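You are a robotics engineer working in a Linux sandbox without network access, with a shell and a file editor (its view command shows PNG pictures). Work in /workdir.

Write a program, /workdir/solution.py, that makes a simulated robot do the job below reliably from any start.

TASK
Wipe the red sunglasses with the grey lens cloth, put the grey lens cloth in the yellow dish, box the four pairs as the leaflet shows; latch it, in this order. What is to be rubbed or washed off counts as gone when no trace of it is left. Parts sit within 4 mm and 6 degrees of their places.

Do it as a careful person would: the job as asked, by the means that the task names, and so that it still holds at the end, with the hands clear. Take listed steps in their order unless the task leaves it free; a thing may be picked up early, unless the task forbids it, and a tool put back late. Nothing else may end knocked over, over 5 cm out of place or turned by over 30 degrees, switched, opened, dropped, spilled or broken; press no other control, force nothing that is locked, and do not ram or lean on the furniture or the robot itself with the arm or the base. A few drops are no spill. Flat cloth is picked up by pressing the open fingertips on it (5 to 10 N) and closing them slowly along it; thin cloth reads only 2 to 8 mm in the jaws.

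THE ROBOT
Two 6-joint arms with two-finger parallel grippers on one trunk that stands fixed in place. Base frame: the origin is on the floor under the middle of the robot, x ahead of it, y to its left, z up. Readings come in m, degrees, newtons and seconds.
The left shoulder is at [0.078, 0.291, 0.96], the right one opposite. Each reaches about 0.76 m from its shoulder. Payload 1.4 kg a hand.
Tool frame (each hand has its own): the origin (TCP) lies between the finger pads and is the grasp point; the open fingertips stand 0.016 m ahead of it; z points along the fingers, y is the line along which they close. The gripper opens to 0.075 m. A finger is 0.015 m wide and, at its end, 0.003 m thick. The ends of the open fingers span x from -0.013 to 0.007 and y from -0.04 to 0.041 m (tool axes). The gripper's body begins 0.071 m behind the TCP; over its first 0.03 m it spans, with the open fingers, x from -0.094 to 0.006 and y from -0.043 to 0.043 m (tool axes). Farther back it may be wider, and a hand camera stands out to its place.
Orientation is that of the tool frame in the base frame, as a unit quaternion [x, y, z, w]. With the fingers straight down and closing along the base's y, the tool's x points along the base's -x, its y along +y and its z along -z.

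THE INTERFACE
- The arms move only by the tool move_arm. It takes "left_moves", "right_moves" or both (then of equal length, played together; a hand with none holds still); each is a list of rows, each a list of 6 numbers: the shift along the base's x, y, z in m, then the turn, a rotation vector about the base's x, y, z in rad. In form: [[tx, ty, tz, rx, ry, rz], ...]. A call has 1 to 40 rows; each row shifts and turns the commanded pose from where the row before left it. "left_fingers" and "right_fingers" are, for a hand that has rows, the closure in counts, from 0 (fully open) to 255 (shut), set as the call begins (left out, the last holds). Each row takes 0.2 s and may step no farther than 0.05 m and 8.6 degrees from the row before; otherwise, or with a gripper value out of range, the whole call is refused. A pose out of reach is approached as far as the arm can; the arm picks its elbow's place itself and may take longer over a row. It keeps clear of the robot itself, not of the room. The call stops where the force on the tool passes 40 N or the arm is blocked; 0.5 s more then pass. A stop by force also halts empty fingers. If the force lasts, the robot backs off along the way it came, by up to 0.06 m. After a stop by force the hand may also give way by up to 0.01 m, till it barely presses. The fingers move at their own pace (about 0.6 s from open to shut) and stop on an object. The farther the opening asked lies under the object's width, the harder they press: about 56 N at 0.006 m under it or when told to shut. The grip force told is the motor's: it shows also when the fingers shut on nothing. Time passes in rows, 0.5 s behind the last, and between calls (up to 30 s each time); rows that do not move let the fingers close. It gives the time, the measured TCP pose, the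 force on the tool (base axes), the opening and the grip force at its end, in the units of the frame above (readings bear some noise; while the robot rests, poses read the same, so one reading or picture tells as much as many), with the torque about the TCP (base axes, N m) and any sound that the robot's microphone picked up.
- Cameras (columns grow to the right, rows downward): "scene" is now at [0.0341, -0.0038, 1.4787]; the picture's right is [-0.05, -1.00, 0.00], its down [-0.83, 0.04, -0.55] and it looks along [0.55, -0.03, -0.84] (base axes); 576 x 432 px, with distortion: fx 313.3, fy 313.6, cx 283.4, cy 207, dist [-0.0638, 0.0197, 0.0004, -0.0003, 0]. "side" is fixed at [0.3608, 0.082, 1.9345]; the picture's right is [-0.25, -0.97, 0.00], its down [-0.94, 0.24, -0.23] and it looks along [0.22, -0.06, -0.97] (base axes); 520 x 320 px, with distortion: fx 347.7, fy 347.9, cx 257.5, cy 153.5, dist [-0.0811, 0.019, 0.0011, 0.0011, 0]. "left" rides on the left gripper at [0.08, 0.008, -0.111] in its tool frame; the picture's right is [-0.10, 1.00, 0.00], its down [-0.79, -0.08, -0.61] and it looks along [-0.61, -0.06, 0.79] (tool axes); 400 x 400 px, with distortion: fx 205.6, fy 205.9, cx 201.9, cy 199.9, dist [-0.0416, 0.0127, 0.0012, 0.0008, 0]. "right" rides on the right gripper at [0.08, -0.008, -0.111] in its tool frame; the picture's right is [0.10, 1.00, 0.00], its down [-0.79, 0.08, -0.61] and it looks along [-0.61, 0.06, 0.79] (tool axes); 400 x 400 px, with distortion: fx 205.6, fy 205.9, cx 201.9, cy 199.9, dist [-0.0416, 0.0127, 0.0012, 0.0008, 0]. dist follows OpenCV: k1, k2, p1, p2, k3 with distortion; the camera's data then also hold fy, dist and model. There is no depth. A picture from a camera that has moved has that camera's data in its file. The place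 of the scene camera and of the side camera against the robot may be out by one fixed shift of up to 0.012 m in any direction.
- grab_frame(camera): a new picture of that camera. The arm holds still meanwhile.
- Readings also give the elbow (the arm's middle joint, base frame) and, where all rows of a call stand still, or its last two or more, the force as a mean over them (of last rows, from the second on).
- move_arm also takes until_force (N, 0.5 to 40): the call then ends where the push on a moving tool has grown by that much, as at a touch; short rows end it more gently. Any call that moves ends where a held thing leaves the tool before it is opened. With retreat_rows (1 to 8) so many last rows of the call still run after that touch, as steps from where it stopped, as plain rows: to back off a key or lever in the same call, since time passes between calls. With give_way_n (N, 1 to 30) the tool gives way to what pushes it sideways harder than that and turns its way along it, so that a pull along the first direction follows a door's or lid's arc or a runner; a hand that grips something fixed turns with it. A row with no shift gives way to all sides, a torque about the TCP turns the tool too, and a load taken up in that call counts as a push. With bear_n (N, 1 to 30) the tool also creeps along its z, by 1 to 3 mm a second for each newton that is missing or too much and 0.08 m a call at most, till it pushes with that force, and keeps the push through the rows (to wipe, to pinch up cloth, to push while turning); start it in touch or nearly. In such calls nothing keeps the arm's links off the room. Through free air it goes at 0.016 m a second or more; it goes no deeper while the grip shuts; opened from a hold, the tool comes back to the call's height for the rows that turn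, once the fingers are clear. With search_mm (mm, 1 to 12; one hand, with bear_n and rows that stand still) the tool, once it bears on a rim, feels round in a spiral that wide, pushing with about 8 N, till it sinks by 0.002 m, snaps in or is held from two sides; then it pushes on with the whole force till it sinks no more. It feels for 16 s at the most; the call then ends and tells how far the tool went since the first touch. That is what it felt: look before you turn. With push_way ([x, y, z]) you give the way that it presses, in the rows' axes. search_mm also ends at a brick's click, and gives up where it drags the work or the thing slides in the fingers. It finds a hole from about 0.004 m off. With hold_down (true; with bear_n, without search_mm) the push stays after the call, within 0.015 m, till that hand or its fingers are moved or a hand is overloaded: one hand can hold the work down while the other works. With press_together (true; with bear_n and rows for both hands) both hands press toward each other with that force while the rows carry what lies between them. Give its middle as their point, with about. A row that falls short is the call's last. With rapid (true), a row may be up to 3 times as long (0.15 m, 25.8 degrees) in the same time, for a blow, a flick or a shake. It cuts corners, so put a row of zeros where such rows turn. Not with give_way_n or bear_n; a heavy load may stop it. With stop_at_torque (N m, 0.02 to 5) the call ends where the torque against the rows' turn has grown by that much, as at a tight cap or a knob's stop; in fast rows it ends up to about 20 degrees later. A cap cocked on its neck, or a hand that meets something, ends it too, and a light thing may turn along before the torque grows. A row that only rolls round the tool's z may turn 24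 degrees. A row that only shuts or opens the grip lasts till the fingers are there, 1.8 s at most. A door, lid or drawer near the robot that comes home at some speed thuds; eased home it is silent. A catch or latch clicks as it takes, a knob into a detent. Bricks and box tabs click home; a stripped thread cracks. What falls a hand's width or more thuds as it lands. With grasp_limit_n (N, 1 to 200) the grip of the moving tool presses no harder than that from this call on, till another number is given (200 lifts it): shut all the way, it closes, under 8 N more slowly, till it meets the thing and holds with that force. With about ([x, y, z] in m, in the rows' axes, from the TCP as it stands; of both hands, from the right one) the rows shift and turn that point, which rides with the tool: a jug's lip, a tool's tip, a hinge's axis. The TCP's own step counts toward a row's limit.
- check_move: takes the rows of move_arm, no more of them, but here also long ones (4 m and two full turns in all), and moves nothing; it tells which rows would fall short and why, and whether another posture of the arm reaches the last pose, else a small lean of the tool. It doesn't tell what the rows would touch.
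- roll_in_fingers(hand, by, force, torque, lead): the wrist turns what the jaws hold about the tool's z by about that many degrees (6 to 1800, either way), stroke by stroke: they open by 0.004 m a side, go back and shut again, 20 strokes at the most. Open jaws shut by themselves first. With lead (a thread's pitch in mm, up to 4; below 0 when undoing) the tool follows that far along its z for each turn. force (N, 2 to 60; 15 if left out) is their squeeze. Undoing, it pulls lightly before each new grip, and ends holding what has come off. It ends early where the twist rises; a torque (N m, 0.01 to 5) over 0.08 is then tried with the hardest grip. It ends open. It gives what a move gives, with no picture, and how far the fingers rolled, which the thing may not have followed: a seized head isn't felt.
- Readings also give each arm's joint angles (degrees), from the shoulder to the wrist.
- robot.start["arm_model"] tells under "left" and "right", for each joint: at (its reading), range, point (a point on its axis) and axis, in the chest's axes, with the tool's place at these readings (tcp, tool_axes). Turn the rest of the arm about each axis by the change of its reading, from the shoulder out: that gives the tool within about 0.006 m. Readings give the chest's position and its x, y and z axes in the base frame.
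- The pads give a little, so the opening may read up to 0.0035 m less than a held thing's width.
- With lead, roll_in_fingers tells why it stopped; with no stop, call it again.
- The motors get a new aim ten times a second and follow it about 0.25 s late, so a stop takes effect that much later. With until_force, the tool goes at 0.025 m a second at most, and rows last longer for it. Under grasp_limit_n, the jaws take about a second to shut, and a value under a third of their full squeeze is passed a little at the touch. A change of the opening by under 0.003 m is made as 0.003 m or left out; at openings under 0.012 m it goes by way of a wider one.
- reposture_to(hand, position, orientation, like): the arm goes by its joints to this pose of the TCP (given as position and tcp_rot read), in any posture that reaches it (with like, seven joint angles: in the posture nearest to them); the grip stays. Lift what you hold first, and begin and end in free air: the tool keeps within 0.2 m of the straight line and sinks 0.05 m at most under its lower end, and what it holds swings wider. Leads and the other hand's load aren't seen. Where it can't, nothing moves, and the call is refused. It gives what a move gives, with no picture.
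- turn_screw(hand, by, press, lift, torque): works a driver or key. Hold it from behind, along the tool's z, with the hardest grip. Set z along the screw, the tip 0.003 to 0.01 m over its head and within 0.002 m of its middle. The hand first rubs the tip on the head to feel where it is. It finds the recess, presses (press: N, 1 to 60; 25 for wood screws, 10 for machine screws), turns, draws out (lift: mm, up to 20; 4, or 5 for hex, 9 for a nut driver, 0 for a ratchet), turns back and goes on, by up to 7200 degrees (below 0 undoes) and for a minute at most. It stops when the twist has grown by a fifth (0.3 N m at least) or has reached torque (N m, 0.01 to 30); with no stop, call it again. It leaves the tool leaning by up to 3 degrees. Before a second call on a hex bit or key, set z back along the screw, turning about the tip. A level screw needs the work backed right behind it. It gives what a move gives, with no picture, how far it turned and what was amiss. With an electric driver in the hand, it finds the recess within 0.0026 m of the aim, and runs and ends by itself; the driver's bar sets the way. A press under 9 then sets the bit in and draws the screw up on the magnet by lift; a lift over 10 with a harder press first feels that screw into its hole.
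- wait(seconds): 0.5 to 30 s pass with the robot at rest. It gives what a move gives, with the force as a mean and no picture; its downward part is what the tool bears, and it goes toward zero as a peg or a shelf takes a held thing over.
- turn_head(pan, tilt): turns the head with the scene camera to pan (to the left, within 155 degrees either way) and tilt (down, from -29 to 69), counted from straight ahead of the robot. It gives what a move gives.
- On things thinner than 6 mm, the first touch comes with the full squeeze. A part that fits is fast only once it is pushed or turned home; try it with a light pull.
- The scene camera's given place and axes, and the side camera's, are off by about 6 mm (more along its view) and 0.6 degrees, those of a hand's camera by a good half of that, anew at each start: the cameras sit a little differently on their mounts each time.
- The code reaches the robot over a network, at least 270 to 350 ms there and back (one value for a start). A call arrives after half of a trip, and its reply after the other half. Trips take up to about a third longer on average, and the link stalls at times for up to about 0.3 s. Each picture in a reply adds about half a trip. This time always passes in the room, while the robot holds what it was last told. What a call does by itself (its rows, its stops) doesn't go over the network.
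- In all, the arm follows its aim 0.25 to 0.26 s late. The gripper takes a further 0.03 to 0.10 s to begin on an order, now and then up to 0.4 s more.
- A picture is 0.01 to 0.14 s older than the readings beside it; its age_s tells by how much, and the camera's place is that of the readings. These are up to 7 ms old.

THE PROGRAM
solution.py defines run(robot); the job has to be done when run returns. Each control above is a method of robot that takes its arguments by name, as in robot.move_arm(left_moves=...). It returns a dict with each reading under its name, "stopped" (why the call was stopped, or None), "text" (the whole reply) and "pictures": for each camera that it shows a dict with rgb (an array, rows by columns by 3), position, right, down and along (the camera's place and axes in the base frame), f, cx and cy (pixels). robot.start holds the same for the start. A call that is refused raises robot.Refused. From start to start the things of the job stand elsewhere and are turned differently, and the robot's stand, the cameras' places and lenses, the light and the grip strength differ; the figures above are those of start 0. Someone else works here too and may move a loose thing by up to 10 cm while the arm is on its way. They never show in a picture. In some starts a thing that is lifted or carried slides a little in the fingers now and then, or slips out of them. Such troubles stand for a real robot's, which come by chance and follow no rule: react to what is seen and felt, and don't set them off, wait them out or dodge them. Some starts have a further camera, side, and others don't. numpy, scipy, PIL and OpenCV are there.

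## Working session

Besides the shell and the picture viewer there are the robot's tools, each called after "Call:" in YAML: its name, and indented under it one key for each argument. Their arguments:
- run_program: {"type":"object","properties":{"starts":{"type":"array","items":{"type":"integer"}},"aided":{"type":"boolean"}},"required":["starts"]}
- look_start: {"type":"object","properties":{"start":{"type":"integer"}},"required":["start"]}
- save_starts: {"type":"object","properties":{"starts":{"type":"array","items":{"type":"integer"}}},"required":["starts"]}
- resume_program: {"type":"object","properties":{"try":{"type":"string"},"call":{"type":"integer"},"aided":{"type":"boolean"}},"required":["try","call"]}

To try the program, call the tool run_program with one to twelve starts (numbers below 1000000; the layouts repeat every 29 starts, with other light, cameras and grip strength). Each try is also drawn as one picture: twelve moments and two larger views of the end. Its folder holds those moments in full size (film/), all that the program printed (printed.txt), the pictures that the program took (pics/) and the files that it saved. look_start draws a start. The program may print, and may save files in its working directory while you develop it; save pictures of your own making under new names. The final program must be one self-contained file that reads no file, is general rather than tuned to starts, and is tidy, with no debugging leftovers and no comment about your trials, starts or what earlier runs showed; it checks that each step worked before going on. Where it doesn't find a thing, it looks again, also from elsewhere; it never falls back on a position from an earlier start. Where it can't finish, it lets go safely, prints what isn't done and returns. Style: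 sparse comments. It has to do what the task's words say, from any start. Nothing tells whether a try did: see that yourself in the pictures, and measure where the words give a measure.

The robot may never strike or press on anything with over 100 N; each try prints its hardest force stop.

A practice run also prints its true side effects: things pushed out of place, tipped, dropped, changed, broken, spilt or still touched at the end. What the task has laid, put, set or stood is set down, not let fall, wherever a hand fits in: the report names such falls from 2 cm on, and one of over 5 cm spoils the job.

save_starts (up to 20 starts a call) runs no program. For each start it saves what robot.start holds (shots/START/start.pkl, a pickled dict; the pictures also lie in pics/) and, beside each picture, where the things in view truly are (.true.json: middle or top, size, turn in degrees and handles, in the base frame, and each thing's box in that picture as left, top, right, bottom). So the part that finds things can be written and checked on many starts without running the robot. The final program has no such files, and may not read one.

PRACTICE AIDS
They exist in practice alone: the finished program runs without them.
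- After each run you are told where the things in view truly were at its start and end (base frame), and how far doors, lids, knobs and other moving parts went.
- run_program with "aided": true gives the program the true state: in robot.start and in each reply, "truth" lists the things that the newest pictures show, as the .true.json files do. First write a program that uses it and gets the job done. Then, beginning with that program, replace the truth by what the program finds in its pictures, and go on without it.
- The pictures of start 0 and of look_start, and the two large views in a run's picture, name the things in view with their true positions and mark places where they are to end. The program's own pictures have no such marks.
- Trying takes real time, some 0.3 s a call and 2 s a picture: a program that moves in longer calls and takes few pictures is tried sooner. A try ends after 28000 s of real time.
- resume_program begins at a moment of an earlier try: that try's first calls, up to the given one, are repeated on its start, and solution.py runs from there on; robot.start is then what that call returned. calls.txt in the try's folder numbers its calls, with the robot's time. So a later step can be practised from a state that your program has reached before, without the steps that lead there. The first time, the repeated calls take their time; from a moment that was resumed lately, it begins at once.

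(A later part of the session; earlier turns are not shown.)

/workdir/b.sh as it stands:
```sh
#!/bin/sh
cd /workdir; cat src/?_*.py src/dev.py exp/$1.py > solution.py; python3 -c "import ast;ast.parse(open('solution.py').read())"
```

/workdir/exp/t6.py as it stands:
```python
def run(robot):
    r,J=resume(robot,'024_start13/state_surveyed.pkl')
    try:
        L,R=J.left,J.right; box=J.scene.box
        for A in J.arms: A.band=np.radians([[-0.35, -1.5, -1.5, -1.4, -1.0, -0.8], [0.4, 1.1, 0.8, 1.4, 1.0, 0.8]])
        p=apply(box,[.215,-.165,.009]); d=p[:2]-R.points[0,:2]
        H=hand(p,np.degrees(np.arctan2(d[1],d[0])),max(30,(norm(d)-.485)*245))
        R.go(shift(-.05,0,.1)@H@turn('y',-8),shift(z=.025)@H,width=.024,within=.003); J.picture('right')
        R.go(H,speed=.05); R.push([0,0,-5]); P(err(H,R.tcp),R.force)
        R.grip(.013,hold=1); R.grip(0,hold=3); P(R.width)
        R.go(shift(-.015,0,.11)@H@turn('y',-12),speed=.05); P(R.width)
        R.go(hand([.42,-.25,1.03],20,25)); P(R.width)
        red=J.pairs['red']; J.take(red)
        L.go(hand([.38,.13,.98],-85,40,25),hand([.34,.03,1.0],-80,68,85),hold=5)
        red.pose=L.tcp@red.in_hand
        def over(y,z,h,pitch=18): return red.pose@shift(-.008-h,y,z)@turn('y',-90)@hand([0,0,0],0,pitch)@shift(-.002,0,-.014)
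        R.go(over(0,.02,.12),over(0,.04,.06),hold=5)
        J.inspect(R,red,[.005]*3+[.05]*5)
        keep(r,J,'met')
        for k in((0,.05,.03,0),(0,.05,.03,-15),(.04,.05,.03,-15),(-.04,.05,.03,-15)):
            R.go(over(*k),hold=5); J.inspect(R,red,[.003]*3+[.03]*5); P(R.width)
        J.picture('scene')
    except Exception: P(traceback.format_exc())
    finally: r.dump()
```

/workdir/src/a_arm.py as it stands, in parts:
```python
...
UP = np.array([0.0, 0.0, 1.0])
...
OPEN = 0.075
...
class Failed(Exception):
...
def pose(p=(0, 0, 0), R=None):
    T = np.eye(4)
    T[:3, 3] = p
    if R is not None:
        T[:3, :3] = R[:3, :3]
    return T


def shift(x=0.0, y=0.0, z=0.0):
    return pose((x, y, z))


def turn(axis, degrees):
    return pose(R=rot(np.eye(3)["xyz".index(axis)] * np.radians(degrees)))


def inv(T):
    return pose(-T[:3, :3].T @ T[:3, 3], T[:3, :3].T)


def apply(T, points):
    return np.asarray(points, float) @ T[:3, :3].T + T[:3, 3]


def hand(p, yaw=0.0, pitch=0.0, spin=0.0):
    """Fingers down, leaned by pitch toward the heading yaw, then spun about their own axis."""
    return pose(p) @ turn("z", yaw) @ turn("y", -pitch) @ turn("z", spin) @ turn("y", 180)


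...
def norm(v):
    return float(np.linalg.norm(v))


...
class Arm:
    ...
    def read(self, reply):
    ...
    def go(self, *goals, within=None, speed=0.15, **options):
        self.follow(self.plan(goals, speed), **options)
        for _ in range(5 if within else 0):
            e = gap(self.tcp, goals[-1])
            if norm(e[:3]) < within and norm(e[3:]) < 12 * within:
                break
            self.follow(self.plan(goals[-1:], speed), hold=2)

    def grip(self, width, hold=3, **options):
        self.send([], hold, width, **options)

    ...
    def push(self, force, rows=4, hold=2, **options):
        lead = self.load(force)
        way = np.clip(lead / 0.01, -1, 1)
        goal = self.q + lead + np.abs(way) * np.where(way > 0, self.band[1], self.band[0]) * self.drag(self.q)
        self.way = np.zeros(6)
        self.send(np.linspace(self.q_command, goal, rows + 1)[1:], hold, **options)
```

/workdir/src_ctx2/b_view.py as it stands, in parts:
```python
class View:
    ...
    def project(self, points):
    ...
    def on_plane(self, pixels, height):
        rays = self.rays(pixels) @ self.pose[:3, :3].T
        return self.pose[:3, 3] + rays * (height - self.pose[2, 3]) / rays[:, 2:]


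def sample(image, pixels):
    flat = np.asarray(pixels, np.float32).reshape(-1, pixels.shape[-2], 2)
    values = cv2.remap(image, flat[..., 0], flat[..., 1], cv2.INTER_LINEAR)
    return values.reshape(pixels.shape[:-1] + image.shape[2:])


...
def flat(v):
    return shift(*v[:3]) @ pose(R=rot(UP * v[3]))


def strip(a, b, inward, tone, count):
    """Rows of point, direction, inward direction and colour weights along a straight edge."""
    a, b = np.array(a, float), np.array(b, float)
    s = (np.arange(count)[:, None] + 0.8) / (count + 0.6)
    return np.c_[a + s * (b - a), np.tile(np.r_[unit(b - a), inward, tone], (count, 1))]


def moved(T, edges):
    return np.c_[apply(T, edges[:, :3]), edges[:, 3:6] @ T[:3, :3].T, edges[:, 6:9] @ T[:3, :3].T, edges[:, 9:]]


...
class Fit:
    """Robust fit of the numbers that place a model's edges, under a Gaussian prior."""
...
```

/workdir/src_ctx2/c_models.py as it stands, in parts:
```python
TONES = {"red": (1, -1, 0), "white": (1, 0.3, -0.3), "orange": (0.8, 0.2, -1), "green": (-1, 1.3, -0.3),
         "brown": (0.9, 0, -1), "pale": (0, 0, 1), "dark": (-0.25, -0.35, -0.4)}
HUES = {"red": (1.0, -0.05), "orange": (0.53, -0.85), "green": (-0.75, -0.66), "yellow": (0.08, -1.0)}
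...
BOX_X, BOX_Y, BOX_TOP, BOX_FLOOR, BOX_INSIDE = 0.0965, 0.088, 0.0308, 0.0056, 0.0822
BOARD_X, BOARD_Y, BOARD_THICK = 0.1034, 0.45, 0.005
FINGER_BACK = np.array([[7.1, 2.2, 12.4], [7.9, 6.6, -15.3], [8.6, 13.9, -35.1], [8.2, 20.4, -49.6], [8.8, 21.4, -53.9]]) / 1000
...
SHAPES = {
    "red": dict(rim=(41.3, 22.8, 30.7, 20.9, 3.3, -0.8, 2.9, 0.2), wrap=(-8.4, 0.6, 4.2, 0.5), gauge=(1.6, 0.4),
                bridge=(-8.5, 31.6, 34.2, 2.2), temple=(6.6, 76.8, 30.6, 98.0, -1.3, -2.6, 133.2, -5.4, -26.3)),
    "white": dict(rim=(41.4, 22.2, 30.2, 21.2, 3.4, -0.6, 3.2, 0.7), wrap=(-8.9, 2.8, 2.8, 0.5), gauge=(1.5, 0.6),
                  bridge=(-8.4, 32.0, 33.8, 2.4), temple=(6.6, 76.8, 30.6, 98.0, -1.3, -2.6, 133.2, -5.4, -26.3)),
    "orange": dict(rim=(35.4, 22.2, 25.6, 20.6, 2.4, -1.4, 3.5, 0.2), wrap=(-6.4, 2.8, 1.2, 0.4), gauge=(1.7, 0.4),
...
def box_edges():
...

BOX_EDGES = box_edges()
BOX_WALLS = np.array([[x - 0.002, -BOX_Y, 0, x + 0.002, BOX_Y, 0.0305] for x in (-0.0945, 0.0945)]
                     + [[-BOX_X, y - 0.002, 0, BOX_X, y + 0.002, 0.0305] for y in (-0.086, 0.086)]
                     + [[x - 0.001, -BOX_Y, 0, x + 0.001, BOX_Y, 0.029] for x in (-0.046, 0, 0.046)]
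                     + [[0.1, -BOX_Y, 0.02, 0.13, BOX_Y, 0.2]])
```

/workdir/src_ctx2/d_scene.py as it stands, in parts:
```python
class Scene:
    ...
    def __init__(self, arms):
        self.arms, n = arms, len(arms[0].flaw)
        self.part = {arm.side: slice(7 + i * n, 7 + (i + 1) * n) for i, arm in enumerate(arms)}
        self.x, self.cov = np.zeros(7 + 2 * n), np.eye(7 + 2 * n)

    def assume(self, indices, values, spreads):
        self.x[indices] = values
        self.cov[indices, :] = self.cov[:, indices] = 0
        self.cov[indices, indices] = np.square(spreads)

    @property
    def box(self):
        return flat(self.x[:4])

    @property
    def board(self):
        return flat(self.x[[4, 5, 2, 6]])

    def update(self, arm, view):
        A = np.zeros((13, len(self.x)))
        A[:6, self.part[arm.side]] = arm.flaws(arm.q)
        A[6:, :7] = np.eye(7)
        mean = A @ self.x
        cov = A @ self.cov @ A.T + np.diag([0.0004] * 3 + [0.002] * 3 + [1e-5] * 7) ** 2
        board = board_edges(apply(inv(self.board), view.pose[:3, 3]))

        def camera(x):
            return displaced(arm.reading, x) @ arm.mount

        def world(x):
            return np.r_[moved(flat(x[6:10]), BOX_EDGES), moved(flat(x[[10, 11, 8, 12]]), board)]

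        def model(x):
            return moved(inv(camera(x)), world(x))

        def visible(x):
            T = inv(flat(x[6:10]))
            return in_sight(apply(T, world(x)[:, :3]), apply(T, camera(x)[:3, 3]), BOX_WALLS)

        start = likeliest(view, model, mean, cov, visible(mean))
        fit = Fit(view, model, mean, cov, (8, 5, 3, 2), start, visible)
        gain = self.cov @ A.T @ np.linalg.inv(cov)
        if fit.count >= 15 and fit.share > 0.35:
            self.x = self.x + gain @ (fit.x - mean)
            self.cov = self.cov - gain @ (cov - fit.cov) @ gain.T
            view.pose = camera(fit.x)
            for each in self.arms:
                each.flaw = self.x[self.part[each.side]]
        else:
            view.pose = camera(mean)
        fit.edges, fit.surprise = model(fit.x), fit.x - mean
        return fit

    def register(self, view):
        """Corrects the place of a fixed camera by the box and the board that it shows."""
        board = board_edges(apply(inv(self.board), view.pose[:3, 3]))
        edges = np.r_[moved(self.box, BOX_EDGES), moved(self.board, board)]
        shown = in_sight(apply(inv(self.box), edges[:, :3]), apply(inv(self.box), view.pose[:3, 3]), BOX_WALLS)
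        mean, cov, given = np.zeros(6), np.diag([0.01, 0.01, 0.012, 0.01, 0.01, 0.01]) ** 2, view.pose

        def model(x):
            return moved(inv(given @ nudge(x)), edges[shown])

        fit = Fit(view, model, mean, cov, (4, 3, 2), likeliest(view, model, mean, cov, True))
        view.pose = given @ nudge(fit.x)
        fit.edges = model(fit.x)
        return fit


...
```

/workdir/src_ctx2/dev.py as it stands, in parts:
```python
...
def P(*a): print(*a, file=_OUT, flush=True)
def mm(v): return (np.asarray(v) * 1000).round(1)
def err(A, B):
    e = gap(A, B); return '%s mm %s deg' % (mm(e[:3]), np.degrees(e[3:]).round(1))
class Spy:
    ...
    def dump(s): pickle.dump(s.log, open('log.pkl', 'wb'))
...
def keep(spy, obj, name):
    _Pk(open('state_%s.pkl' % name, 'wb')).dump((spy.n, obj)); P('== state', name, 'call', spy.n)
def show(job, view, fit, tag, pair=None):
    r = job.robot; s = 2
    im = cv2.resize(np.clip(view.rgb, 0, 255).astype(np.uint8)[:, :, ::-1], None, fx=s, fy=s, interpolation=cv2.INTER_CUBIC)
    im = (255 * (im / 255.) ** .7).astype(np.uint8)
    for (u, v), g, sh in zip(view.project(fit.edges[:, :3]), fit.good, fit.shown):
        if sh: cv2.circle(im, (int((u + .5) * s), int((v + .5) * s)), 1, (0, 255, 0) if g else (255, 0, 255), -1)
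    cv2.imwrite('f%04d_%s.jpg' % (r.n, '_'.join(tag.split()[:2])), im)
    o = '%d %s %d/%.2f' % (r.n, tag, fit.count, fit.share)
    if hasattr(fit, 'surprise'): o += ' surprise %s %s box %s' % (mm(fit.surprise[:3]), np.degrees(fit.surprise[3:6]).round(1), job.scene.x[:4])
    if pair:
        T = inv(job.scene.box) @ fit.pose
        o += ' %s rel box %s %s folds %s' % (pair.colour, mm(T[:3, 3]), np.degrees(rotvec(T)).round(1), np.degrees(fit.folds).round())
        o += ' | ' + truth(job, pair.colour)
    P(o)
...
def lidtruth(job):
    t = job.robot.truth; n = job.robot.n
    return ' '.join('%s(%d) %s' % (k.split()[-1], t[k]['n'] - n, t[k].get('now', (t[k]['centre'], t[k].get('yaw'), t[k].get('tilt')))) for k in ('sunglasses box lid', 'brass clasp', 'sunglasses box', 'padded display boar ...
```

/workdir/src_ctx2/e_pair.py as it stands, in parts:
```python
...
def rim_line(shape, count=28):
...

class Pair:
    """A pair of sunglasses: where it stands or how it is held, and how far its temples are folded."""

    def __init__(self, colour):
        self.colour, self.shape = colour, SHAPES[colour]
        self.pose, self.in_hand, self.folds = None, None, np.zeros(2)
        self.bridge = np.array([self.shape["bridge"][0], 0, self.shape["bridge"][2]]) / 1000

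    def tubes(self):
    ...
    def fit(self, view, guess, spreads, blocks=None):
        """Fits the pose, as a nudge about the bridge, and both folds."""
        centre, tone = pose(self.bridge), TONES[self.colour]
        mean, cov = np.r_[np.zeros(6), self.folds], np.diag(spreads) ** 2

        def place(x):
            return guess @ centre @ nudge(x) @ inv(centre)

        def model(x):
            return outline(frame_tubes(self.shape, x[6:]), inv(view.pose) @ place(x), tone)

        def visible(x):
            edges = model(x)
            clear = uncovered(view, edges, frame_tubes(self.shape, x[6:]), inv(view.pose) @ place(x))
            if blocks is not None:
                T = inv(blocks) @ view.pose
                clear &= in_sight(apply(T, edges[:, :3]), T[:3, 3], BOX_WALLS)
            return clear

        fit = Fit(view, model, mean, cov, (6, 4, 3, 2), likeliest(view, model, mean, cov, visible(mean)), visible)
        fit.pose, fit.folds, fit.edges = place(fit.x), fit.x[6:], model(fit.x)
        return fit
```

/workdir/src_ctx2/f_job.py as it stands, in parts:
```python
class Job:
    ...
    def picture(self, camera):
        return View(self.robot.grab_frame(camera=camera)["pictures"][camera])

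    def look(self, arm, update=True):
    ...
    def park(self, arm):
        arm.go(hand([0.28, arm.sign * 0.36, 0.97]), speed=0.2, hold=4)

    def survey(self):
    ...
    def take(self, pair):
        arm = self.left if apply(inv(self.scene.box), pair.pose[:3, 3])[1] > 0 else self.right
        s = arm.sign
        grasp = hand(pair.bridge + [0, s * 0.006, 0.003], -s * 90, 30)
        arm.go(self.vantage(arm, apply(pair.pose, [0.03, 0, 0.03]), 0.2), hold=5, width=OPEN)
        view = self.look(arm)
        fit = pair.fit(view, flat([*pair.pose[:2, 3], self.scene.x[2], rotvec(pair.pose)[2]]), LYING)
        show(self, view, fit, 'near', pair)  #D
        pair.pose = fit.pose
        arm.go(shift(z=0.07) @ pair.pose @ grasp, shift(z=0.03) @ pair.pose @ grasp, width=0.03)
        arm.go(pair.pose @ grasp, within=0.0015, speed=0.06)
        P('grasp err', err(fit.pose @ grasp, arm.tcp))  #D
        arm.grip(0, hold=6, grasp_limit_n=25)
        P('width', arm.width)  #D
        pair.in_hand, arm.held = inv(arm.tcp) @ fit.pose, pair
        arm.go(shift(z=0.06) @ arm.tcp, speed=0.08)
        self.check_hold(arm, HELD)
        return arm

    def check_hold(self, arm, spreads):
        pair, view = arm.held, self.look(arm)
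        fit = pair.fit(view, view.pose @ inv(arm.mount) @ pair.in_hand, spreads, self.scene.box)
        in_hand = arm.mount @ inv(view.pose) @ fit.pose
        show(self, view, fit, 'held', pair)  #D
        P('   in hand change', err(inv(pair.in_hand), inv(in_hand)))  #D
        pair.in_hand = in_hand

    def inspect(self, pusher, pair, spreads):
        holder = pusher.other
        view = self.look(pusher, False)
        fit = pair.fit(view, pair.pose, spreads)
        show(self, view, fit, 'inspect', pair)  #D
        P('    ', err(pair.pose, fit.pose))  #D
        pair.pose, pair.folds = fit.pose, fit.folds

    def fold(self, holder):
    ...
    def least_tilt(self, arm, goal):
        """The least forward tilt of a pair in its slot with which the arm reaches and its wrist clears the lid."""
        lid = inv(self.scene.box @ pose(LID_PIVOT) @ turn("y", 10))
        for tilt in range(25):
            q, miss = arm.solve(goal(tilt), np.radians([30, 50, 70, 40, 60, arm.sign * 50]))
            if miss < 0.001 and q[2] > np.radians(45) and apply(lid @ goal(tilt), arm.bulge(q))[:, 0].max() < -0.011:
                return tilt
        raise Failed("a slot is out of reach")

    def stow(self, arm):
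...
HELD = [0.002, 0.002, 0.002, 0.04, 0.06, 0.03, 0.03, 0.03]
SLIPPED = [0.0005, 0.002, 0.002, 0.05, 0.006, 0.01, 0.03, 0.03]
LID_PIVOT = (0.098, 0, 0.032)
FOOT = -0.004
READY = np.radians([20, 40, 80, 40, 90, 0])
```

```bash
cd /workdir && python3 - <<'E'
s=open('src/c_models.py').read()
s=s.replace('''"dark": (-0.25, -0.35, -0.4)}''','''"dark": (-0.25, -0.35, -0.4), "brass": (-0.6, 2.2, -1.6)}''')
s=s.replace('''BOARD_X, BOARD_Y,''','''LID_PIVOT, CLASP_PIVOT, SHUT_TOP = shift(0.098, 0, 0.032), shift(-0.0974, 0, 0.0402), 0.059
BOARD_X, BOARD_Y,''',1)
s=s.replace('''BOX_EDGES = box_edges()''','''def shut_edges(eye):
    """The outline of the shut box as seen from the eye."""
    half, middle, axes = np.array([BOX_X, BOX_Y, SHUT_TOP / 2]), UP * SHUT_TOP / 2, np.eye(3)
    facing = {(i, s): s * (eye - middle)[i] > half[i] for i in range(3) for s in (-1, 1)}
    edges = []
    for (i, s), seen in facing.items():
        for (j, t), also in facing.items():
            if i != j and seen and not also:
                centre, span = middle + half * (s * axes[i] + t * axes[j]), 0.9 * half * axes[3 - i - j]
                edges.append(strip(centre - span, centre + span, -t * axes[j], TONES["brown"], int(200 * norm(span))))
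    return np.concatenate(edges)


def clasp_edges(angle):
    brass = TONES["brass"]
    edges = [strip([-0.001, y, -0.002], [-0.001, y, -0.028], [0, -np.sign(y), 0], brass, 8) for y in (-0.0128, 0.0128)]
    edges.append(strip([-0.002, -0.012, -0.03], [-0.002, 0.012, -0.03], UP, brass, 8))
    return moved(CLASP_PIVOT @ turn("y", np.degrees(angle)), np.concatenate(edges))


BOX_EDGES = box_edges()''')
open('src/c_models.py','w').write(s)

s=open('src/d_scene.py').read()
s=s.replace('''np.eye(7 + 2 * n)
''','''np.eye(7 + 2 * n)
        self.shut = False
''')
s=s.replace('''    @property
    def box(self):''','''    def doubt_box(self, length):
        self.cov[[0, 1, 3], [0, 1, 3]] += np.square([length, length, 6 * length])

    @property
    def box(self):''')
s=s.replace('''view.pose[:3, 3]))

        def camera(x):''','''view.pose[:3, 3]))
        box = shut_edges(apply(inv(self.box), view.pose[:3, 3])) if self.shut else BOX_EDGES
        blocks = np.array([[-0.095, -0.086, 0.002, 0.095, 0.086, 0.057]]) if self.shut else BOX_WALLS

        def camera(x):''')
s=s.replace("moved(flat(x[6:10]), BOX_EDGES)","moved(flat(x[6:10]), box)").replace("camera(x)[:3, 3]), BOX_WALLS)","camera(x)[:3, 3]), blocks)")
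s=s.replace('''        if fit.count >= 15 and fit.share > 0.35:''','''        good, shown = fit.good[:len(box)].sum(), fit.shown[:len(box)].sum()
        view.box_seen, view.box_missed = good >= 15 and good > 0.4 * shown, shown >= 30 and good <= 0.4 * shown
        if fit.count >= 15 and fit.share > 0.45 and not view.box_missed:''')
s=s.replace("        fit.edges, fit.surprise = model(fit.x), fit.x - mean\n        return fit\n","        fit.edges, fit.surprise, fit.box = model(fit.x), fit.x - mean, (good, shown)  #D\n        return fit  #D\n")
s=s.replace("        fit.edges = model(fit.x)\n        return fit\n","        fit.edges = model(fit.x)  #D\n        return fit\n")
open('src/d_scene.py','w').write(s)

s=open('src/e_pair.py').read()
s=s.replace("fit.pose, fit.folds, fit.edges = place(fit.x), fit.x[6:], model(fit.x)\n","fit.pose, fit.folds = place(fit.x), fit.x[6:]\n        fit.edges = model(fit.x)  #D\n")
s=s.replace('''class Pair:''','''def find_dish(view, height):
    """The middle of the yellow dish, if all of it shows."""
    r, g, b = np.moveaxis(view.rgb + 8, -1, 0)
    yellow = cv2.morphologyEx(((g > 1.7 * b) & (g > 0.8 * r) & (g < 1.1 * r)).astype(np.uint8), cv2.MORPH_OPEN, np.ones((3, 3)))
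    for contour in sorted(cv2.findContours(yellow, cv2.RETR_EXTERNAL, cv2.CHAIN_APPROX_NONE)[0], key=cv2.contourArea)[::-1]:
        points = view.on_plane(contour[:, 0], height + 0.012)[:, :2].astype(np.float32)
        middle, size, _ = cv2.minAreaRect(points)
        if np.allclose(sorted(size), [0.16, 0.19], atol=0.03) and cv2.contourArea(points) > 0.02:
            return np.r_[middle, height]


def clasp_angle(view, box):
    """How far the clasp stands open, in degrees, if it shows."""
    def model(x):
        return moved(inv(view.pose) @ box @ shift(*x[:3]), clasp_edges(x[3]))

    cov = np.diag([0.0007, 0.001, 0.0007, 0.15]) ** 2
    fit = max((Fit(view, model, np.array([0, 0, 0, a]), cov, (5, 3, 2)) for a in np.arange(0, 1.6, 0.15)), key=lambda fit: fit.count)
    view.fit = fit; fit.edges = model(fit.x)  #D
    return np.degrees(fit.x[3]) if fit.count >= 14 else None


def lens_points(y, z):
    return np.stack([-0.009 + 0.012 * np.abs(y) + 1.68 * y * y, y, z], -1)


def lens_map():
    """Points over the red pair's front, a millimetre apart, and which of them lie well inside the rims."""
    y, z = np.meshgrid(np.arange(-75, 76), np.arange(46))
    inside = np.zeros(y.shape, np.uint8)
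    for s in (-1, 1):
        cv2.fillPoly(inside, [np.round(rim_line(SHAPES["red"])[:, 1:] * [s, 1] + [75, 0]).astype(np.int32)], 1)
    return lens_points(y / 1000, z / 1000), ndimage.distance_transform_edt(inside) > 4.5


class Pair:''')
s=s.replace("self.pose, self.in_hand, self.folds = None, None, np.zeros(2)","self.pose, self.home, self.in_hand, self.folds = None, None, None, np.zeros(2)")
open('src/e_pair.py','w').write(s)

s=open('src/dev.py').read()
s=s.replace("o += ' surprise %s %s box %s' % (","o += ' box %d/%d' % fit.box + ' surprise %s %s box %s' % (")
open('src/dev.py','w').write(s)

s=open('src/f_job.py').read()
s=s.replace("self.scene.box @ pose(LID_PIVOT)","self.scene.box @ LID_PIVOT").replace("LID_PIVOT = (0.098, 0, 0.032)\n","TIP = shift(-0.002, 0, -0.014)\n")
s=s.replace("pair.in_hand, arm.held = inv(arm.tcp) @ fit.pose, pair","pair.in_hand, pair.home, arm.held = inv(arm.tcp) @ fit.pose, fit.pose, pair")
s=s.replace('''

LYING =''','''
    def reaching(self, arm, point):
        """The steepest pose with the fingertips at a point far out on the desk."""
        x, y = point[:2] - arm.points[0, :2]
        return hand(point, np.degrees(np.arctan2(y, x)), max(28, (np.hypot(x, y) - 0.492) * 245)) @ TIP

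    def pinch(self, arm, point):
        goal = self.reaching(arm, point)
        arm.go(shift(z=0.025) @ goal, width=0.024, within=0.004, speed=0.1)
        arm.go(goal, speed=0.05, learn=False)
        arm.push([-0.7, 0, -5])
        P('pinch', err(goal, arm.tcp), arm.force)  #D
        arm.grip(0.013, hold=1)
        arm.grip(0, hold=3, grasp_limit_n=200)
        P('   width', arm.width)  #D
        arm.go(raised(goal, 0.11 if arm.width > CLOTH else 0.03), speed=0.05, learn=False)
        return arm.width > CLOTH

    def fetch_cloth(self):
        arm = self.right
        for k, (x, y) in enumerate(((0, 0), (0.03, -0.02), (-0.04, 0), (-0.04, -0.04))):
            point = apply(self.scene.board, [BOARD_X + 0.118 + x, -BOX_Y - 0.077 + y, -0.002])
            if k == 0:
                arm.go(shift(x=-0.04) @ raised(self.reaching(arm, point), 0.1), hold=0, width=0.024)
            if self.pinch(arm, point):
                arm.go(hand([0.40, -0.25, 1.03], 20, 25))
                return
        raise Failed("no cloth was felt")

    def over_lens(self, y, z, height, pitch=18):
        return self.pairs["red"].pose @ pose(lens_points(y, z)) @ turn("y", -90) @ hand(UP * height, 0, pitch) @ TIP

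    def rub(self, side, strokes):
        pair, wiper, holder = self.pairs["red"], self.right, self.left
        in_hand = inv(holder.tcp) @ pair.pose
        L0 = holder.tcp  #D
        wiper.go(self.over_lens(side * 0.04, 0.032, 0.04), hold=0)
        wiper.go(*(self.over_lens(side * y, z, -0.006) for y, z in [(0.04, 0.025), *strokes]), speed=0.04, hold=0, learn=False)
        P('rub', side, mm(apply(inv(pair.pose) @ wiper.tcp, [.002, 0, .014])), err(L0, holder.tcp), wiper.width, holder.width)  #D
        wiper.go(self.over_lens(side * 0.04, 0.02, 0.035), speed=0.06, hold=0, learn=False)
        pair.pose = holder.tcp @ in_hand

    def smudged(self):
        """The sides whose lens stays bright somewhere in every view, though the dark hand is mirrored all over it."""
        pair, wiper = self.pairs["red"], self.right
        (points, inside), layers = lens_map(), []
        across = np.array([-0.072, -0.044, -0.016, 0.016, 0.044, 0.072])
        for y, z, pitch in [(y, 0.032, 14) for y in across] + [(-y, 0.046, 3) for y in across]:
            wiper.go(self.over_lens(y, z, 0.024, pitch))
            view = self.look(wiper, False)
            fit = pair.fit(view, pair.pose, [0.003] * 3 + [0.03] * 5)
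            layers.append(sample(view.rgb, view.project(apply(inv(view.pose) @ fit.pose, points))))
        pickle.dump(layers, open('layers%d.pkl' % self.robot.n, 'wb'))  #D
        return []

    def wipe(self):
        pair, wiper, holder = self.pairs["red"], self.right, self.left
        self.fetch_cloth()
        self.take(pair)
        holder.go(hand([0.38, 0.13, 0.98], -85, 40, 25), hand([0.34, 0.03, 1.0], -80, 68, 85), hold=5)
        pair.pose = holder.tcp @ pair.in_hand
        wiper.go(self.over_lens(0, 0.02, 0.12), hold=0)
        for strokes in (ALONG, ACROSS):
            wiper.go(self.over_lens(0, 0.04, 0.06), hold=5)
            self.inspect(wiper, pair, [0.005] * 3 + [0.05] * 5)
            if strokes is ALONG: self.smudged()  #D
            for side in (1, -1):
                self.rub(side, strokes)
        self.smudged()
        wiper.go(self.over_lens(0, 0.02, 0.13), hand([0.34, -0.2, 1.05], 60, 45))
        holder.go(hand([0.38, 0.13, 0.98], -85, 40, 25), hold=0)
        self.put_back(holder)

    def put_back(self, arm):
        pair = arm.held
        arm.go(shift(z=0.06) @ pair.home @ inv(pair.in_hand), hold=5)
        self.check_hold(arm, HELD)
        arm.go(shift(z=0.006) @ pair.home @ inv(pair.in_hand), within=0.002, speed=0.05)
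        arm.go(shift(z=-0.001) @ pair.home @ inv(pair.in_hand), speed=0.02)
        pair.pose, arm.held = pair.home, None
        arm.grip(0.02, hold=4)
        arm.go(shift(z=0.07) @ arm.tcp, speed=0.08, hold=0)

    def hand_over(self):
        giver, taker, tip = self.right, self.left, np.array([0.34, 0, 1.1])
        taker.go(hand(tip + [0, 0.13, -0.04], -85, 78), width=OPEN)
        giver.go(hand(tip, 85, 80) @ TIP, within=0.003)
        for offset in ([0, 0.018, -0.045], [0, 0.03, -0.055], [0, 0.005, -0.05], [0, 0.04, -0.025]):
            taker.go(hand(tip + offset, -85, 78), speed=0.08, within=0.003)
            taker.grip(0, hold=5, grasp_limit_n=200)
            P('handover', offset, taker.width, giver.width)  #D
            if CLOTH < taker.width < 0.004:
                giver.grip(0.02)
                giver.go(giver.tcp @ shift(z=-0.09), speed=0.08)
                self.park(giver)
                return
            taker.grip(OPEN)
        raise Failed("the cloth didn't pass from hand to hand")

    def put_cloth_away(self):
        arm = self.left
        self.hand_over()
        arm.go(hand([0.30, 0.34, 1.0], -10, 20))
        view = self.picture("scene")
        fit = self.scene.register(view)
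        show(self, view, fit, 'register')  #D
        dish = find_dish(view, self.scene.x[2])
        P('dish', dish, arm.width)  #D
        arm.go(shift(-0.06, 0.0, 0) @ raised(self.reaching(arm, dish), 0.16), hold=5)
        P('dish', find_dish(self.look(arm), self.scene.x[2]))  #D
        goal = self.reaching(arm, dish + 0.01 * UP)
        arm.go(raised(goal, 0.1), goal, speed=0.05)
        P('laid', err(goal, arm.tcp), arm.width)  #D
        arm.grip(0.04, hold=5)
        arm.go(shift(x=-0.02) @ raised(goal, 0.12), speed=0.06)
        arm.grip(0, hold=4)
        P('after', arm.width)  #D
        self.park(arm)

    def shut_lid(self):
        arm = self.left if self.scene.x[1] < -0.025 else self.right
        s, width = arm.sign, 0.058

        def at(degrees, depth):
            lid = self.scene.box @ LID_PIVOT @ turn("y", degrees)
            goal = hand(apply(lid, [-0.15, s * BOX_Y, 0]), -s * np.interp(degrees, [0, 40], [54, 62]), np.interp(degrees, [20, 70], [60, 78]))
            x, y, _ = s * lid[:3, 2] @ goal[:3, :3]
            return goal @ turn("z", -np.degrees(np.arctan2(x, y))) @ shift(-0.002, s * width / 2, depth - 0.016)

        arm.go(at(92, -0.03), width=width, hold=5)
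        arm.go(at(92, 0.05), speed=0.05, within=0.003)
        arm.go(at(75, 0.046), at(60, 0.04), at(45, 0.03), at(22, 0.02), at(12, 0.015), at(4, 0.01), speed=0.05, learn=False)
        arm.go(at(1.5, 0.002), shift(y=s * 0.02) @ at(1.5, 0), speed=0.01, learn=False)
        arm.go(at(10, -0.05))
        self.park(arm)
        self.scene.shut = True

    def latch(self):
        arm = self.left
        s = arm.sign

        def at(degrees):
            return self.scene.box @ hand(apply(CLASP_PIVOT @ turn("y", degrees), [-0.004, 0, -0.025]), 0, 22, -s * 90) @ TIP

        for overshoot in (6, 12, 20, None):
            arm.go(self.scene.box @ hand([-0.115, s * 0.015, 0.085], 0, 22, -s * 90), width=0, hold=5)
            self.scene.doubt_box(0.004)
            view = self.look(arm)
            angle = clasp_angle(view, self.scene.box)
            show(self, view, view.fit, 'clasp'); P(angle, lidtruth(self))  #D
            if angle is not None and angle < 4:
                return
            if overshoot is None:
                raise Failed("the clasp isn't shut")
            arm.go(shift(z=0.008) @ at(90), speed=0.05, within=0.002)
            arm.go(*(at(a) for a in np.linspace(80, -overshoot, 7)), speed=0.025, learn=False, hold=4)
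            arm.go(shift(-0.02, 0, 0.015) @ at(0), speed=0.05, hold=0)


def raised(goal, height):
    """A far pose lifted, and leaned so that it stays in reach."""
    return shift(-0.14 * height, 0, height) @ goal @ turn("y", -110 * height)


CLOTH = 0.0006
ALONG = np.array([(20, 33), (64, 33), (64, 24), (20, 24), (22, 16), (64, 16), (62, 8), (28, 8)]) / 1000
ACROSS = np.array([(21, 34), (25, 9), (34, 7), (32, 35), (43, 35), (43, 7), (54, 7), (54, 35), (64, 33), (64, 9)]) / 1000
LYING =''')
open('src/f_job.py','w').write(s)
E
cat > exp/full.py <<'E'
def run(robot):
    r=Spy(robot)
    try:
        J=Job(r); J.survey(); J.park(J.left); keep(r,J,'surveyed')
        J.wipe(); keep(r,J,'wiped'); J.put_cloth_away(); keep(r,J,'dished')
        for p in J.pairs.values():
            A=J.take(p); J.fold(A); keep(r,J,'folded_'+p.colour); J.stow(A); J.park(A)
            keep(r,J,'stowed_'+p.colour)
        J.shut_lid(); keep(r,J,'shut'); J.latch(); J.park(J.left)
        J.picture('scene')
    except Exception: P(traceback.format_exc())
    finally: r.dump()
E
./b.sh full
```

```text
(no output)
```

Call:
run_program:
  starts: [0,3,10,12]
  aided: true

```text
start 0: the program ran to its end; ended at 46 s after 17 calls; force stops 0; side effects: none; picture: runs/036_start0/film.png
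truly, at the start (base frame, m): red sunglasses middle [0.426, 0.195, 0.776], turned -90.0 degrees; dish top [0.686, 0.219, 0.754], turned -90.0 degrees; green sunglasses middle [0.426, -0.195, 0.776], turned -90.0 degrees; orange sunglasses middle [0.423, 0.365, 0.775], turned -90.0 degrees; white sunglasses middle [0.426, -0.37, 0.776], turned -90.0 degrees; sunglasses box middle [0.487, 0.0, 0.769], turned -90.0 degrees; padded display board middle [0.487, 0.0, 0.751], turned -90.0 degrees; green sunglasses right temple middle [0.515, -0.12, 0.776], turned to 0.0 degrees (shut 88.0, open 0.0); red sunglasses left temple middle [0.515, 0.12, 0.775], turned to 0.0 degrees (shut 84.0, open 0.0); red sunglasses right temple middle [0.515, 0.27, 0.775], turned to 0.0 degrees (shut 88.0, open 0.0); orange sunglasses left temple middle [0.51, 0.301, 0.776], turned to 0.0 degrees (shut 84.0, open 0.0); brass clasp middle [0.63, 0.0, 0.991], turned to 90.0 degrees (shut 0.0, open 90.0); sunglasses box lid middle [0.623, 0.0, 0.877], turned to 100.0 degrees (shut 0.0, open 100.0); green sunglasses left temple middle [0.515, -0.27, 0.776], turned to 0.0 degrees (shut 84.0, open 0.0); white sunglasses right temple middle [0.515, -0.295, 0.775], turned to 0.0 degrees (shut 88.0, open 0.0); orange sunglasses right temple middle [0.51, 0.429, 0.776], turned to 0.0 degrees (shut 88.0, open 0.0)
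truly, at the end (base frame, m): red sunglasses middle [0.426, 0.195, 0.776], turned -90.0 degrees; dish top [0.686, 0.219, 0.754], turned -90.0 degrees; green sunglasses middle [0.426, -0.195, 0.776], turned -90.0 degrees; orange sunglasses middle [0.423, 0.365, 0.775], turned -90.0 degrees; white sunglasses middle [0.426, -0.37, 0.776], turned -90.0 degrees; spray cap middle [0.725, -0.259, 0.848], turned -110.0 degrees; spray pump middle [0.725, -0.259, 0.799], turned -110.0 degrees; spray bottle middle [0.725, -0.259, 0.791], turned -110.0 degrees; green sunglasses right temple middle [0.515, -0.12, 0.776], turned to 0.0 degrees (shut 88.0, open 0.0); sunglasses box lid middle [0.623, 0.0, 0.877], turned to 100.0 degrees (shut 0.0, open 100.0); green sunglasses left temple middle [0.515, -0.27, 0.776], turned to 0.0 degrees (shut 84.0, open 0.0); white sunglasses right temple middle [0.515, -0.295, 0.775], turned to 0.0 degrees (shut 88.0, open 0.0); brass clasp middle [0.63, 0.0, 0.991], turned to 90.0 degrees (shut 0.0, open 90.0); grey sunglasses middle [0.839, -0.175, 0.766], turned -99.0 degrees; blue glasses case middle [0.833, -0.173, 0.76], turned -98.0 degrees; grey sunglasses left temple middle [0.851, -0.175, 0.756], turned to 83.5 degrees (shut 84.0, open 0.0)
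truly, parts that move: green sunglasses right temple turns from 88 (shut) to 0 (open) degrees: 0 at the start, 0 to 0 on the way, 0 at the end; red sunglasses left temple turns from 84 (shut) to 0 (open) degrees: 0 at the start, 0 to 0 on the way, 0 at the end; red sunglasses right temple turns from 88 (shut) to 0 (open) degrees: 0 at the start, 0 to 0 on the way, 0 at the end; orange sunglasses left temple turns from 84 (shut) to 0 (open) degrees: 0 at the start, 0 to 0 on the way, 0 at the end; brass clasp turns from 0 (shut) to 90 (open) degrees: 90 at the start, 90 to 90 on the way, 90 at the end; sunglasses box lid turns from 0 (shut) to 100 (open) degrees: 100 at the start, 100 to 100 on the way, 100 at the end; green sunglasses left temple turns from 84 (shut) to 0 (open) degrees: 0 at the start, 0 to 0 on the way, 0 at the end; white sunglasses right temple turns from 88 (shut) to 0 (open) degrees: 0 at the start, 0 to 0 on the way, 0 at the end

start 3: the program ran to its end; ended at 756 s after 307 calls; force stops 0; side effects: none; picture: runs/036_start3/film.png
truly, at the start (base frame, m): red sunglasses middle [0.426, 0.145, 0.776], turned -90.0 degrees; dish top [0.686, 0.169, 0.754], turned -90.0 degrees; green sunglasses middle [0.426, -0.245, 0.776], turned -90.0 degrees; orange sunglasses middle [0.423, 0.315, 0.775], turned -90.0 degrees; white sunglasses middle [0.426, -0.42, 0.776], turned -90.0 degrees; green sunglasses right temple middle [0.515, -0.17, 0.776], turned to 0.0 degrees (shut 88.0, open 0.0); sunglasses box middle [0.487, -0.05, 0.769], turned -90.0 degrees; red sunglasses right temple middle [0.515, 0.22, 0.775], turned to 0.0 degrees (shut 88.0, open 0.0); orange sunglasses left temple middle [0.51, 0.251, 0.776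], turned to 0.0 degrees (shut 84.0, open 0.0); padded display board middle [0.487, -0.05, 0.751], turned -90.0 degrees; brass clasp middle [0.63, -0.05, 0.991], turned to 90.0 degrees (shut 0.0, open 90.0); red sunglasses left temple middle [0.515, 0.07, 0.775], turned to 0.0 degrees (shut 84.0, open 0.0); sunglasses box lid middle [0.623, -0.05, 0.877], turned to 100.0 degrees (shut 0.0, open 100.0); green sunglasses left temple middle [0.515, -0.32, 0.776], turned to 0.0 degrees (shut 84.0, open 0.0); orange sunglasses right temple middle [0.51, 0.379, 0.776], turned to 0.0 degrees (shut 88.0, open 0.0); white sunglasses right temple middle [0.515, -0.345, 0.775], turned to 0.0 degrees (shut 88.0, open 0.0)
truly, at the end (base frame, m): red sunglasses middle [0.417, -0.05, 0.782], turned -90.0 degrees; dish top [0.686, 0.169, 0.754], turned -90.0 degrees; green sunglasses middle [0.554, -0.05, 0.782], turned -90.0 degrees; white sunglasses middle [0.463, -0.045, 0.782], turned -90.0 degrees; brass clasp middle [0.388, -0.05, 0.778], turned to 0.0 degrees (shut 0.0, open 90.0); sunglasses box lid middle [0.487, -0.05, 0.807], turned to -0.0 degrees (shut 0.0, open 100.0); sunglasses box middle [0.487, -0.05, 0.769], turned -90.0 degrees; padded display board middle [0.487, -0.05, 0.751], turned -90.0 degrees; yellow dish middle [0.686, 0.169, 0.759], turned -90.0 degrees; spray cap middle [0.725, -0.309, 0.848], turned -110.0 degrees; spray pump middle [0.725, -0.309, 0.799], turned -110.0 degrees; spray bottle middle [0.725, -0.309, 0.791], turned -110.0 degrees
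truly, parts that move: green sunglasses right temple turns from 88 (shut) to 0 (open) degrees: 0 at the start, 0 to 88.5 on the way, 88.5 at the end; red sunglasses right temple turns from 88 (shut) to 0 (open) degrees: 0 at the start, 0 to 88.5 on the way, 88.5 at the end; orange sunglasses left temple turns from 84 (shut) to 0 (open) degrees: 0 at the start, 0 to 83.5 on the way, 83.3 at the end; brass clasp turns from 0 (shut) to 90 (open) degrees: 90 at the start, -0 to 90 on the way, 0 at the end; red sunglasses left temple turns from 84 (shut) to 0 (open) degrees: 0 at the start, 0 to 83.5 on the way, 83.5 at the end; sunglasses box lid turns from 0 (shut) to 100 (open) degrees: 100 at the start, -0 to 100 on the way, -0 at the end; green sunglasses left temple turns from 84 (shut) to 0 (open) degrees: 0 at the start, 0 to 83.5 on the way, 83.5 at the end; orange sunglasses right temple turns from 88 (shut) to 0 (open) degrees: 0 at the start, 0 to 88.5 on the way, 88.5 at the end

start 10: the program ran to its end; ended at 484 s after 203 calls; force stops 0; side effects: none; picture: runs/036_start10/film.png
truly, at the start (base frame, m): red sunglasses middle [0.376, 0.095, 0.776], turned -90.0 degrees; dish top [0.636, 0.119, 0.754], turned -90.0 degrees; green sunglasses middle [0.376, -0.295, 0.776], turned -90.0 degrees; orange sunglasses middle [0.373, 0.265, 0.775], turned -90.0 degrees; white sunglasses middle [0.376, -0.47, 0.776], turned -90.0 degrees; sunglasses box middle [0.437, -0.1, 0.769], turned -90.0 degrees; green sunglasses right temple middle [0.465, -0.22, 0.776], turned to 0.0 degrees (shut 88.0, open 0.0); padded display board middle [0.437, -0.1, 0.751], turned -90.0 degrees; brass clasp middle [0.58, -0.1, 0.991], turned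 to 90.0 degrees (shut 0.0, open 90.0); sunglasses box lid middle [0.573, -0.1, 0.877], turned to 100.0 degrees (shut 0.0, open 100.0); red sunglasses right temple middle [0.465, 0.17, 0.775], turned to 0.0 degrees (shut 88.0, open 0.0); red sunglasses left temple middle [0.465, 0.02, 0.775], turned to 0.0 degrees (shut 84.0, open 0.0); orange sunglasses left temple middle [0.46, 0.201, 0.776], turned to 0.0 degrees (shut 84.0, open 0.0); green sunglasses left temple middle [0.465, -0.37, 0.776], turned to 0.0 degrees (shut 84.0, open 0.0); white sunglasses right temple middle [0.465, -0.395, 0.775], turned to 0.0 degrees (shut 88.0, open 0.0); orange sunglasses right temple middle [0.46, 0.329, 0.776], turned to 0.0 degrees (shut 88.0, open 0.0)
truly, at the end (base frame, m): red sunglasses middle [0.377, 0.095, 0.776], turned -90.0 degrees; dish top [0.635, 0.119, 0.754], turned -90.0 degrees; green sunglasses middle [0.529, -0.105, 0.782], turned -103.0 degrees; orange sunglasses middle [0.465, -0.104, 0.782], turned -81.0 degrees; white sunglasses middle [0.376, -0.47, 0.776], turned -90.0 degrees; white sunglasses left temple middle [0.465, -0.545, 0.775], turned to 0.0 degrees (shut 84.0, open 0.0); white sunglasses right temple middle [0.465, -0.395, 0.775], turned to 0.0 degrees (shut 88.0, open 0.0); spray cap middle [0.675, -0.359, 0.848], turned -110.0 degrees; spray pump middle [0.675, -0.359, 0.799], turned -110.0 degrees; spray bottle middle [0.675, -0.359, 0.791], turned -110.0 degrees; red sunglasses right temple middle [0.466, 0.17, 0.775], turned to 0.3 degrees (shut 88.0, open 0.0); orange sunglasses right temple middle [0.473, -0.119, 0.784], turned to 88.1 degrees (shut 88.0, open 0.0); lens brush middle [0.713, -0.699, 0.756], turned -20.0 degrees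; green sunglasses right temple middle [0.535, -0.112, 0.782], turned to 88.5 degrees (shut 88.0, open 0.0); padded display board middle [0.437, -0.1, 0.751], turned -90.0 degrees; sunglasses box lid middle [0.597, -0.121, 0.877], turned to 100.0 degrees (shut 0.0, open 100.0)
truly, parts that move: green sunglasses right temple turns from 88 (shut) to 0 (open) degrees: 0 at the start, 0 to 88.5 on the way, 88.5 at the end; brass clasp turns from 0 (shut) to 90 (open) degrees: 90 at the start, 90 to 90 on the way, 90 at the end; sunglasses box lid turns from 0 (shut) to 100 (open) degrees: 100 at the start, 100 to 100 on the way, 100 at the end; red sunglasses right temple turns from 88 (shut) to 0 (open) degrees: 0 at the start, 0 to 0.3 on the way, 0.3 at the end; red sunglasses left temple turns from 84 (shut) to 0 (open) degrees: 0 at the start, 0 to 0 on the way, 0 at the end; orange sunglasses left temple turns from 84 (shut) to 0 (open) degrees: 0 at the start, 0 to 83.5 on the way, 81 at the end; green sunglasses left temple turns from 84 (shut) to 0 (open) degrees: 0 at the start, 0 to 83.5 on the way, 83.5 at the end; white sunglasses right temple turns from 88 (shut) to 0 (open) degrees: 0 at the start, 0 to 0 on the way, 0 at the end

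start 12: the program ran to its end; ended at 381 s after 164 calls; force stops 0; side effects: none; picture: runs/036_start12/film.png
truly, at the start (base frame, m): red sunglasses middle [0.376, 0.245, 0.776], turned -90.0 degrees; dish top [0.636, 0.269, 0.754], turned -90.0 degrees; green sunglasses middle [0.376, -0.145, 0.776], turned -90.0 degrees; orange sunglasses middle [0.373, 0.415, 0.775], turned -90.0 degrees; white sunglasses middle [0.376, -0.32, 0.776], turned -90.0 degrees; green sunglasses right temple middle [0.465, -0.07, 0.776], turned to 0.0 degrees (shut 88.0, open 0.0); sunglasses box middle [0.437, 0.05, 0.769], turned -90.0 degrees; padded display board middle [0.437, 0.05, 0.751], turned -90.0 degrees; red sunglasses left temple middle [0.465, 0.17, 0.775], turned to 0.0 degrees (shut 84.0, open 0.0); red sunglasses right temple middle [0.465, 0.32, 0.775], turned to 0.0 degrees (shut 88.0, open 0.0); orange sunglasses left temple middle [0.46, 0.351, 0.776], turned to 0.0 degrees (shut 84.0, open 0.0); brass clasp middle [0.58, 0.05, 0.991], turned to 90.0 degrees (shut 0.0, open 90.0); sunglasses box lid middle [0.573, 0.05, 0.877], turned to 100.0 degrees (shut 0.0, open 100.0); green sunglasses left temple middle [0.465, -0.22, 0.776], turned to 0.0 degrees (shut 84.0, open 0.0); white sunglasses right temple middle [0.465, -0.245, 0.775], turned to 0.0 degrees (shut 88.0, open 0.0); orange sunglasses right temple middle [0.46, 0.479, 0.776], turned to 0.0 degrees (shut 88.0, open 0.0)
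truly, at the end (base frame, m): red sunglasses middle [0.374, 0.243, 0.776], turned -90.0 degrees; dish top [0.636, 0.269, 0.754], turned -90.0 degrees; green sunglasses middle [0.503, 0.053, 0.782], turned -89.0 degrees; orange sunglasses middle [0.373, 0.415, 0.775], turned -90.0 degrees; white sunglasses middle [0.376, -0.32, 0.776], turned -90.0 degrees; orange sunglasses right temple middle [0.46, 0.479, 0.776], turned to 0.0 degrees (shut 88.0, open 0.0); orange sunglasses left temple middle [0.46, 0.351, 0.776], turned to 0.0 degrees (shut 84.0, open 0.0); red sunglasses right temple middle [0.463, 0.317, 0.775], turned to 0.3 degrees (shut 88.0, open 0.0); white sunglasses left temple middle [0.465, -0.395, 0.775], turned to 0.0 degrees (shut 84.0, open 0.0); red sunglasses left temple middle [0.463, 0.168, 0.775], turned to 0.0 degrees (shut 84.0, open 0.0); yellow dish middle [0.636, 0.269, 0.759], turned -90.0 degrees; white sunglasses right temple middle [0.465, -0.245, 0.775], turned to 0.0 degrees (shut 88.0, open 0.0); green sunglasses left temple middle [0.518, 0.058, 0.782], turned to 83.5 degrees (shut 84.0, open 0.0); sunglasses box middle [0.437, 0.05, 0.769], turned -90.0 degrees; padded display board middle [0.437, 0.05, 0.751], turned -90.0 degrees; sunglasses box lid middle [0.573, 0.05, 0.877], turned to 100.0 degrees (shut 0.0, open 100.0)
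truly, parts that move: green sunglasses right temple turns from 88 (shut) to 0 (open) degrees: 0 at the start, 0 to 88.5 on the way, 88.5 at the end; red sunglasses left temple turns from 84 (shut) to 0 (open) degrees: 0 at the start, 0 to 0 on the way, 0 at the end; red sunglasses right temple turns from 88 (shut) to 0 (open) degrees: 0 at the start, 0 to 0.3 on the way, 0.3 at the end; orange sunglasses left temple turns from 84 (shut) to 0 (open) degrees: 0 at the start, 0 to 0 on the way, 0 at the end; brass clasp turns from 0 (shut) to 90 (open) degrees: 90 at the start, 90 to 90 on the way, 90 at the end; sunglasses box lid turns from 0 (shut) to 100 (open) degrees: 100 at the start, 100 to 100 on the way, 100 at the end; green sunglasses left temple turns from 84 (shut) to 0 (open) degrees: 0 at the start, 0 to 83.5 on the way, 83.5 at the end; white sunglasses right temple turns from 88 (shut) to 0 (open) degrees: 0 at the start, 0 to 0 on the way, 0 at the end
```

```bash
cd /workdir; for s in 0 10 12; do echo "--- $s"; grep -vE "^\s+[~^]+$|File " runs/036_start$s/out.txt | tail -7 | cut -c1-170; done; grep -E "pinch|   width|rub|handover|dish |laid|after|clasp|!|register" runs/036_start3/out.txt | cut -c1-150
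```

```text
--- 0
    self.fetch_cloth()
    if self.pinch(arm, point):
    arm.go(shift(z=0.025) @ goal, width=0.024, within=0.004, speed=0.1)
    self.follow(self.plan(goals, speed), **options)
    raise Failed("the %s hand can't reach %s" % (self.side, goal[:3, 3].round(2)))
<run_path>.Failed: the right hand can't reach [ 0.69 -0.16  0.79]

--- 10
Traceback (most recent call last):
<run_path>.Failed: the right hand can't reach [ 0.37 -0.47  0.86]

--- 12
Traceback (most recent call last):
<run_path>.Failed: the left hand can't reach [0.36 0.42 0.86]

pinch [-0.   3.2  2.9] mm [-0.  -0.1  0. ] deg [-3.  -1.2  8.3]
   width 0.0014
rub 1 [-4.2 31.5 10.5] [ 3.2  1.2 -5.3] mm [ 1.  -0.1  1.4] deg 0.0014 0.0029
rub -1 [ -6.2 -36.6  11.7] [-0.8  1.2 -3.5] mm [0.6 0.7 0.6] deg 0.0014 0.0029
rub 1 [ 1.5 66.8 18.3] [ 1.7  0.7 -1.6] mm [ 0.5 -0.8  0.3] deg 0.0014 0.0032
rub -1 [ -0.5 -70.2  17.5] [ 0.6  0.5 -1.3] mm [0.4 0.2 0.6] deg 0.0014 0.0029
handover [0, 0.018, -0.045] 0.0018 0.0014
116 register 363/0.92
dish [0.6904 0.1795 0.7587] 0.0014
dish [0.6911 0.1788 0.7587]
laid [-0.9 -2.8 -1.2] mm [-0.4 -0.1 -0.7] deg 0.0014
after 0.0
   ! 283 move_arm None heard: thud
287 clasp 12/0.63
None lid(0) -0.0 clasp(0) 89.1 box(0) ([0.487, -0.05, 0.769], -90.0, 0) board(0) ([0.487, -0.05, 0.751], -90.0, 0)
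295 clasp 8/0.44
None lid(0) -0.0 clasp(0) -0.0 box(0) ([0.487, -0.05, 0.769], -90.0, 0) board(0) ([0.487, -0.05, 0.751], -90.0, 0)
300 clasp 10/0.53
None lid(0) -0.0 clasp(0) 0.0 box(0) ([0.487, -0.05, 0.769], -90.0, 0) board(0) ([0.487, -0.05, 0.751], -90.0, 0)
307 clasp 8/0.47
None lid(0) -0.0 clasp(0) 0.0 box(0) ([0.487, -0.05, 0.769], -90.0, 0) board(0) ([0.487, -0.05, 0.751], -90.0, 0)
    raise Failed("the clasp isn't shut")
<run_path>.Failed: the clasp isn't shut
```

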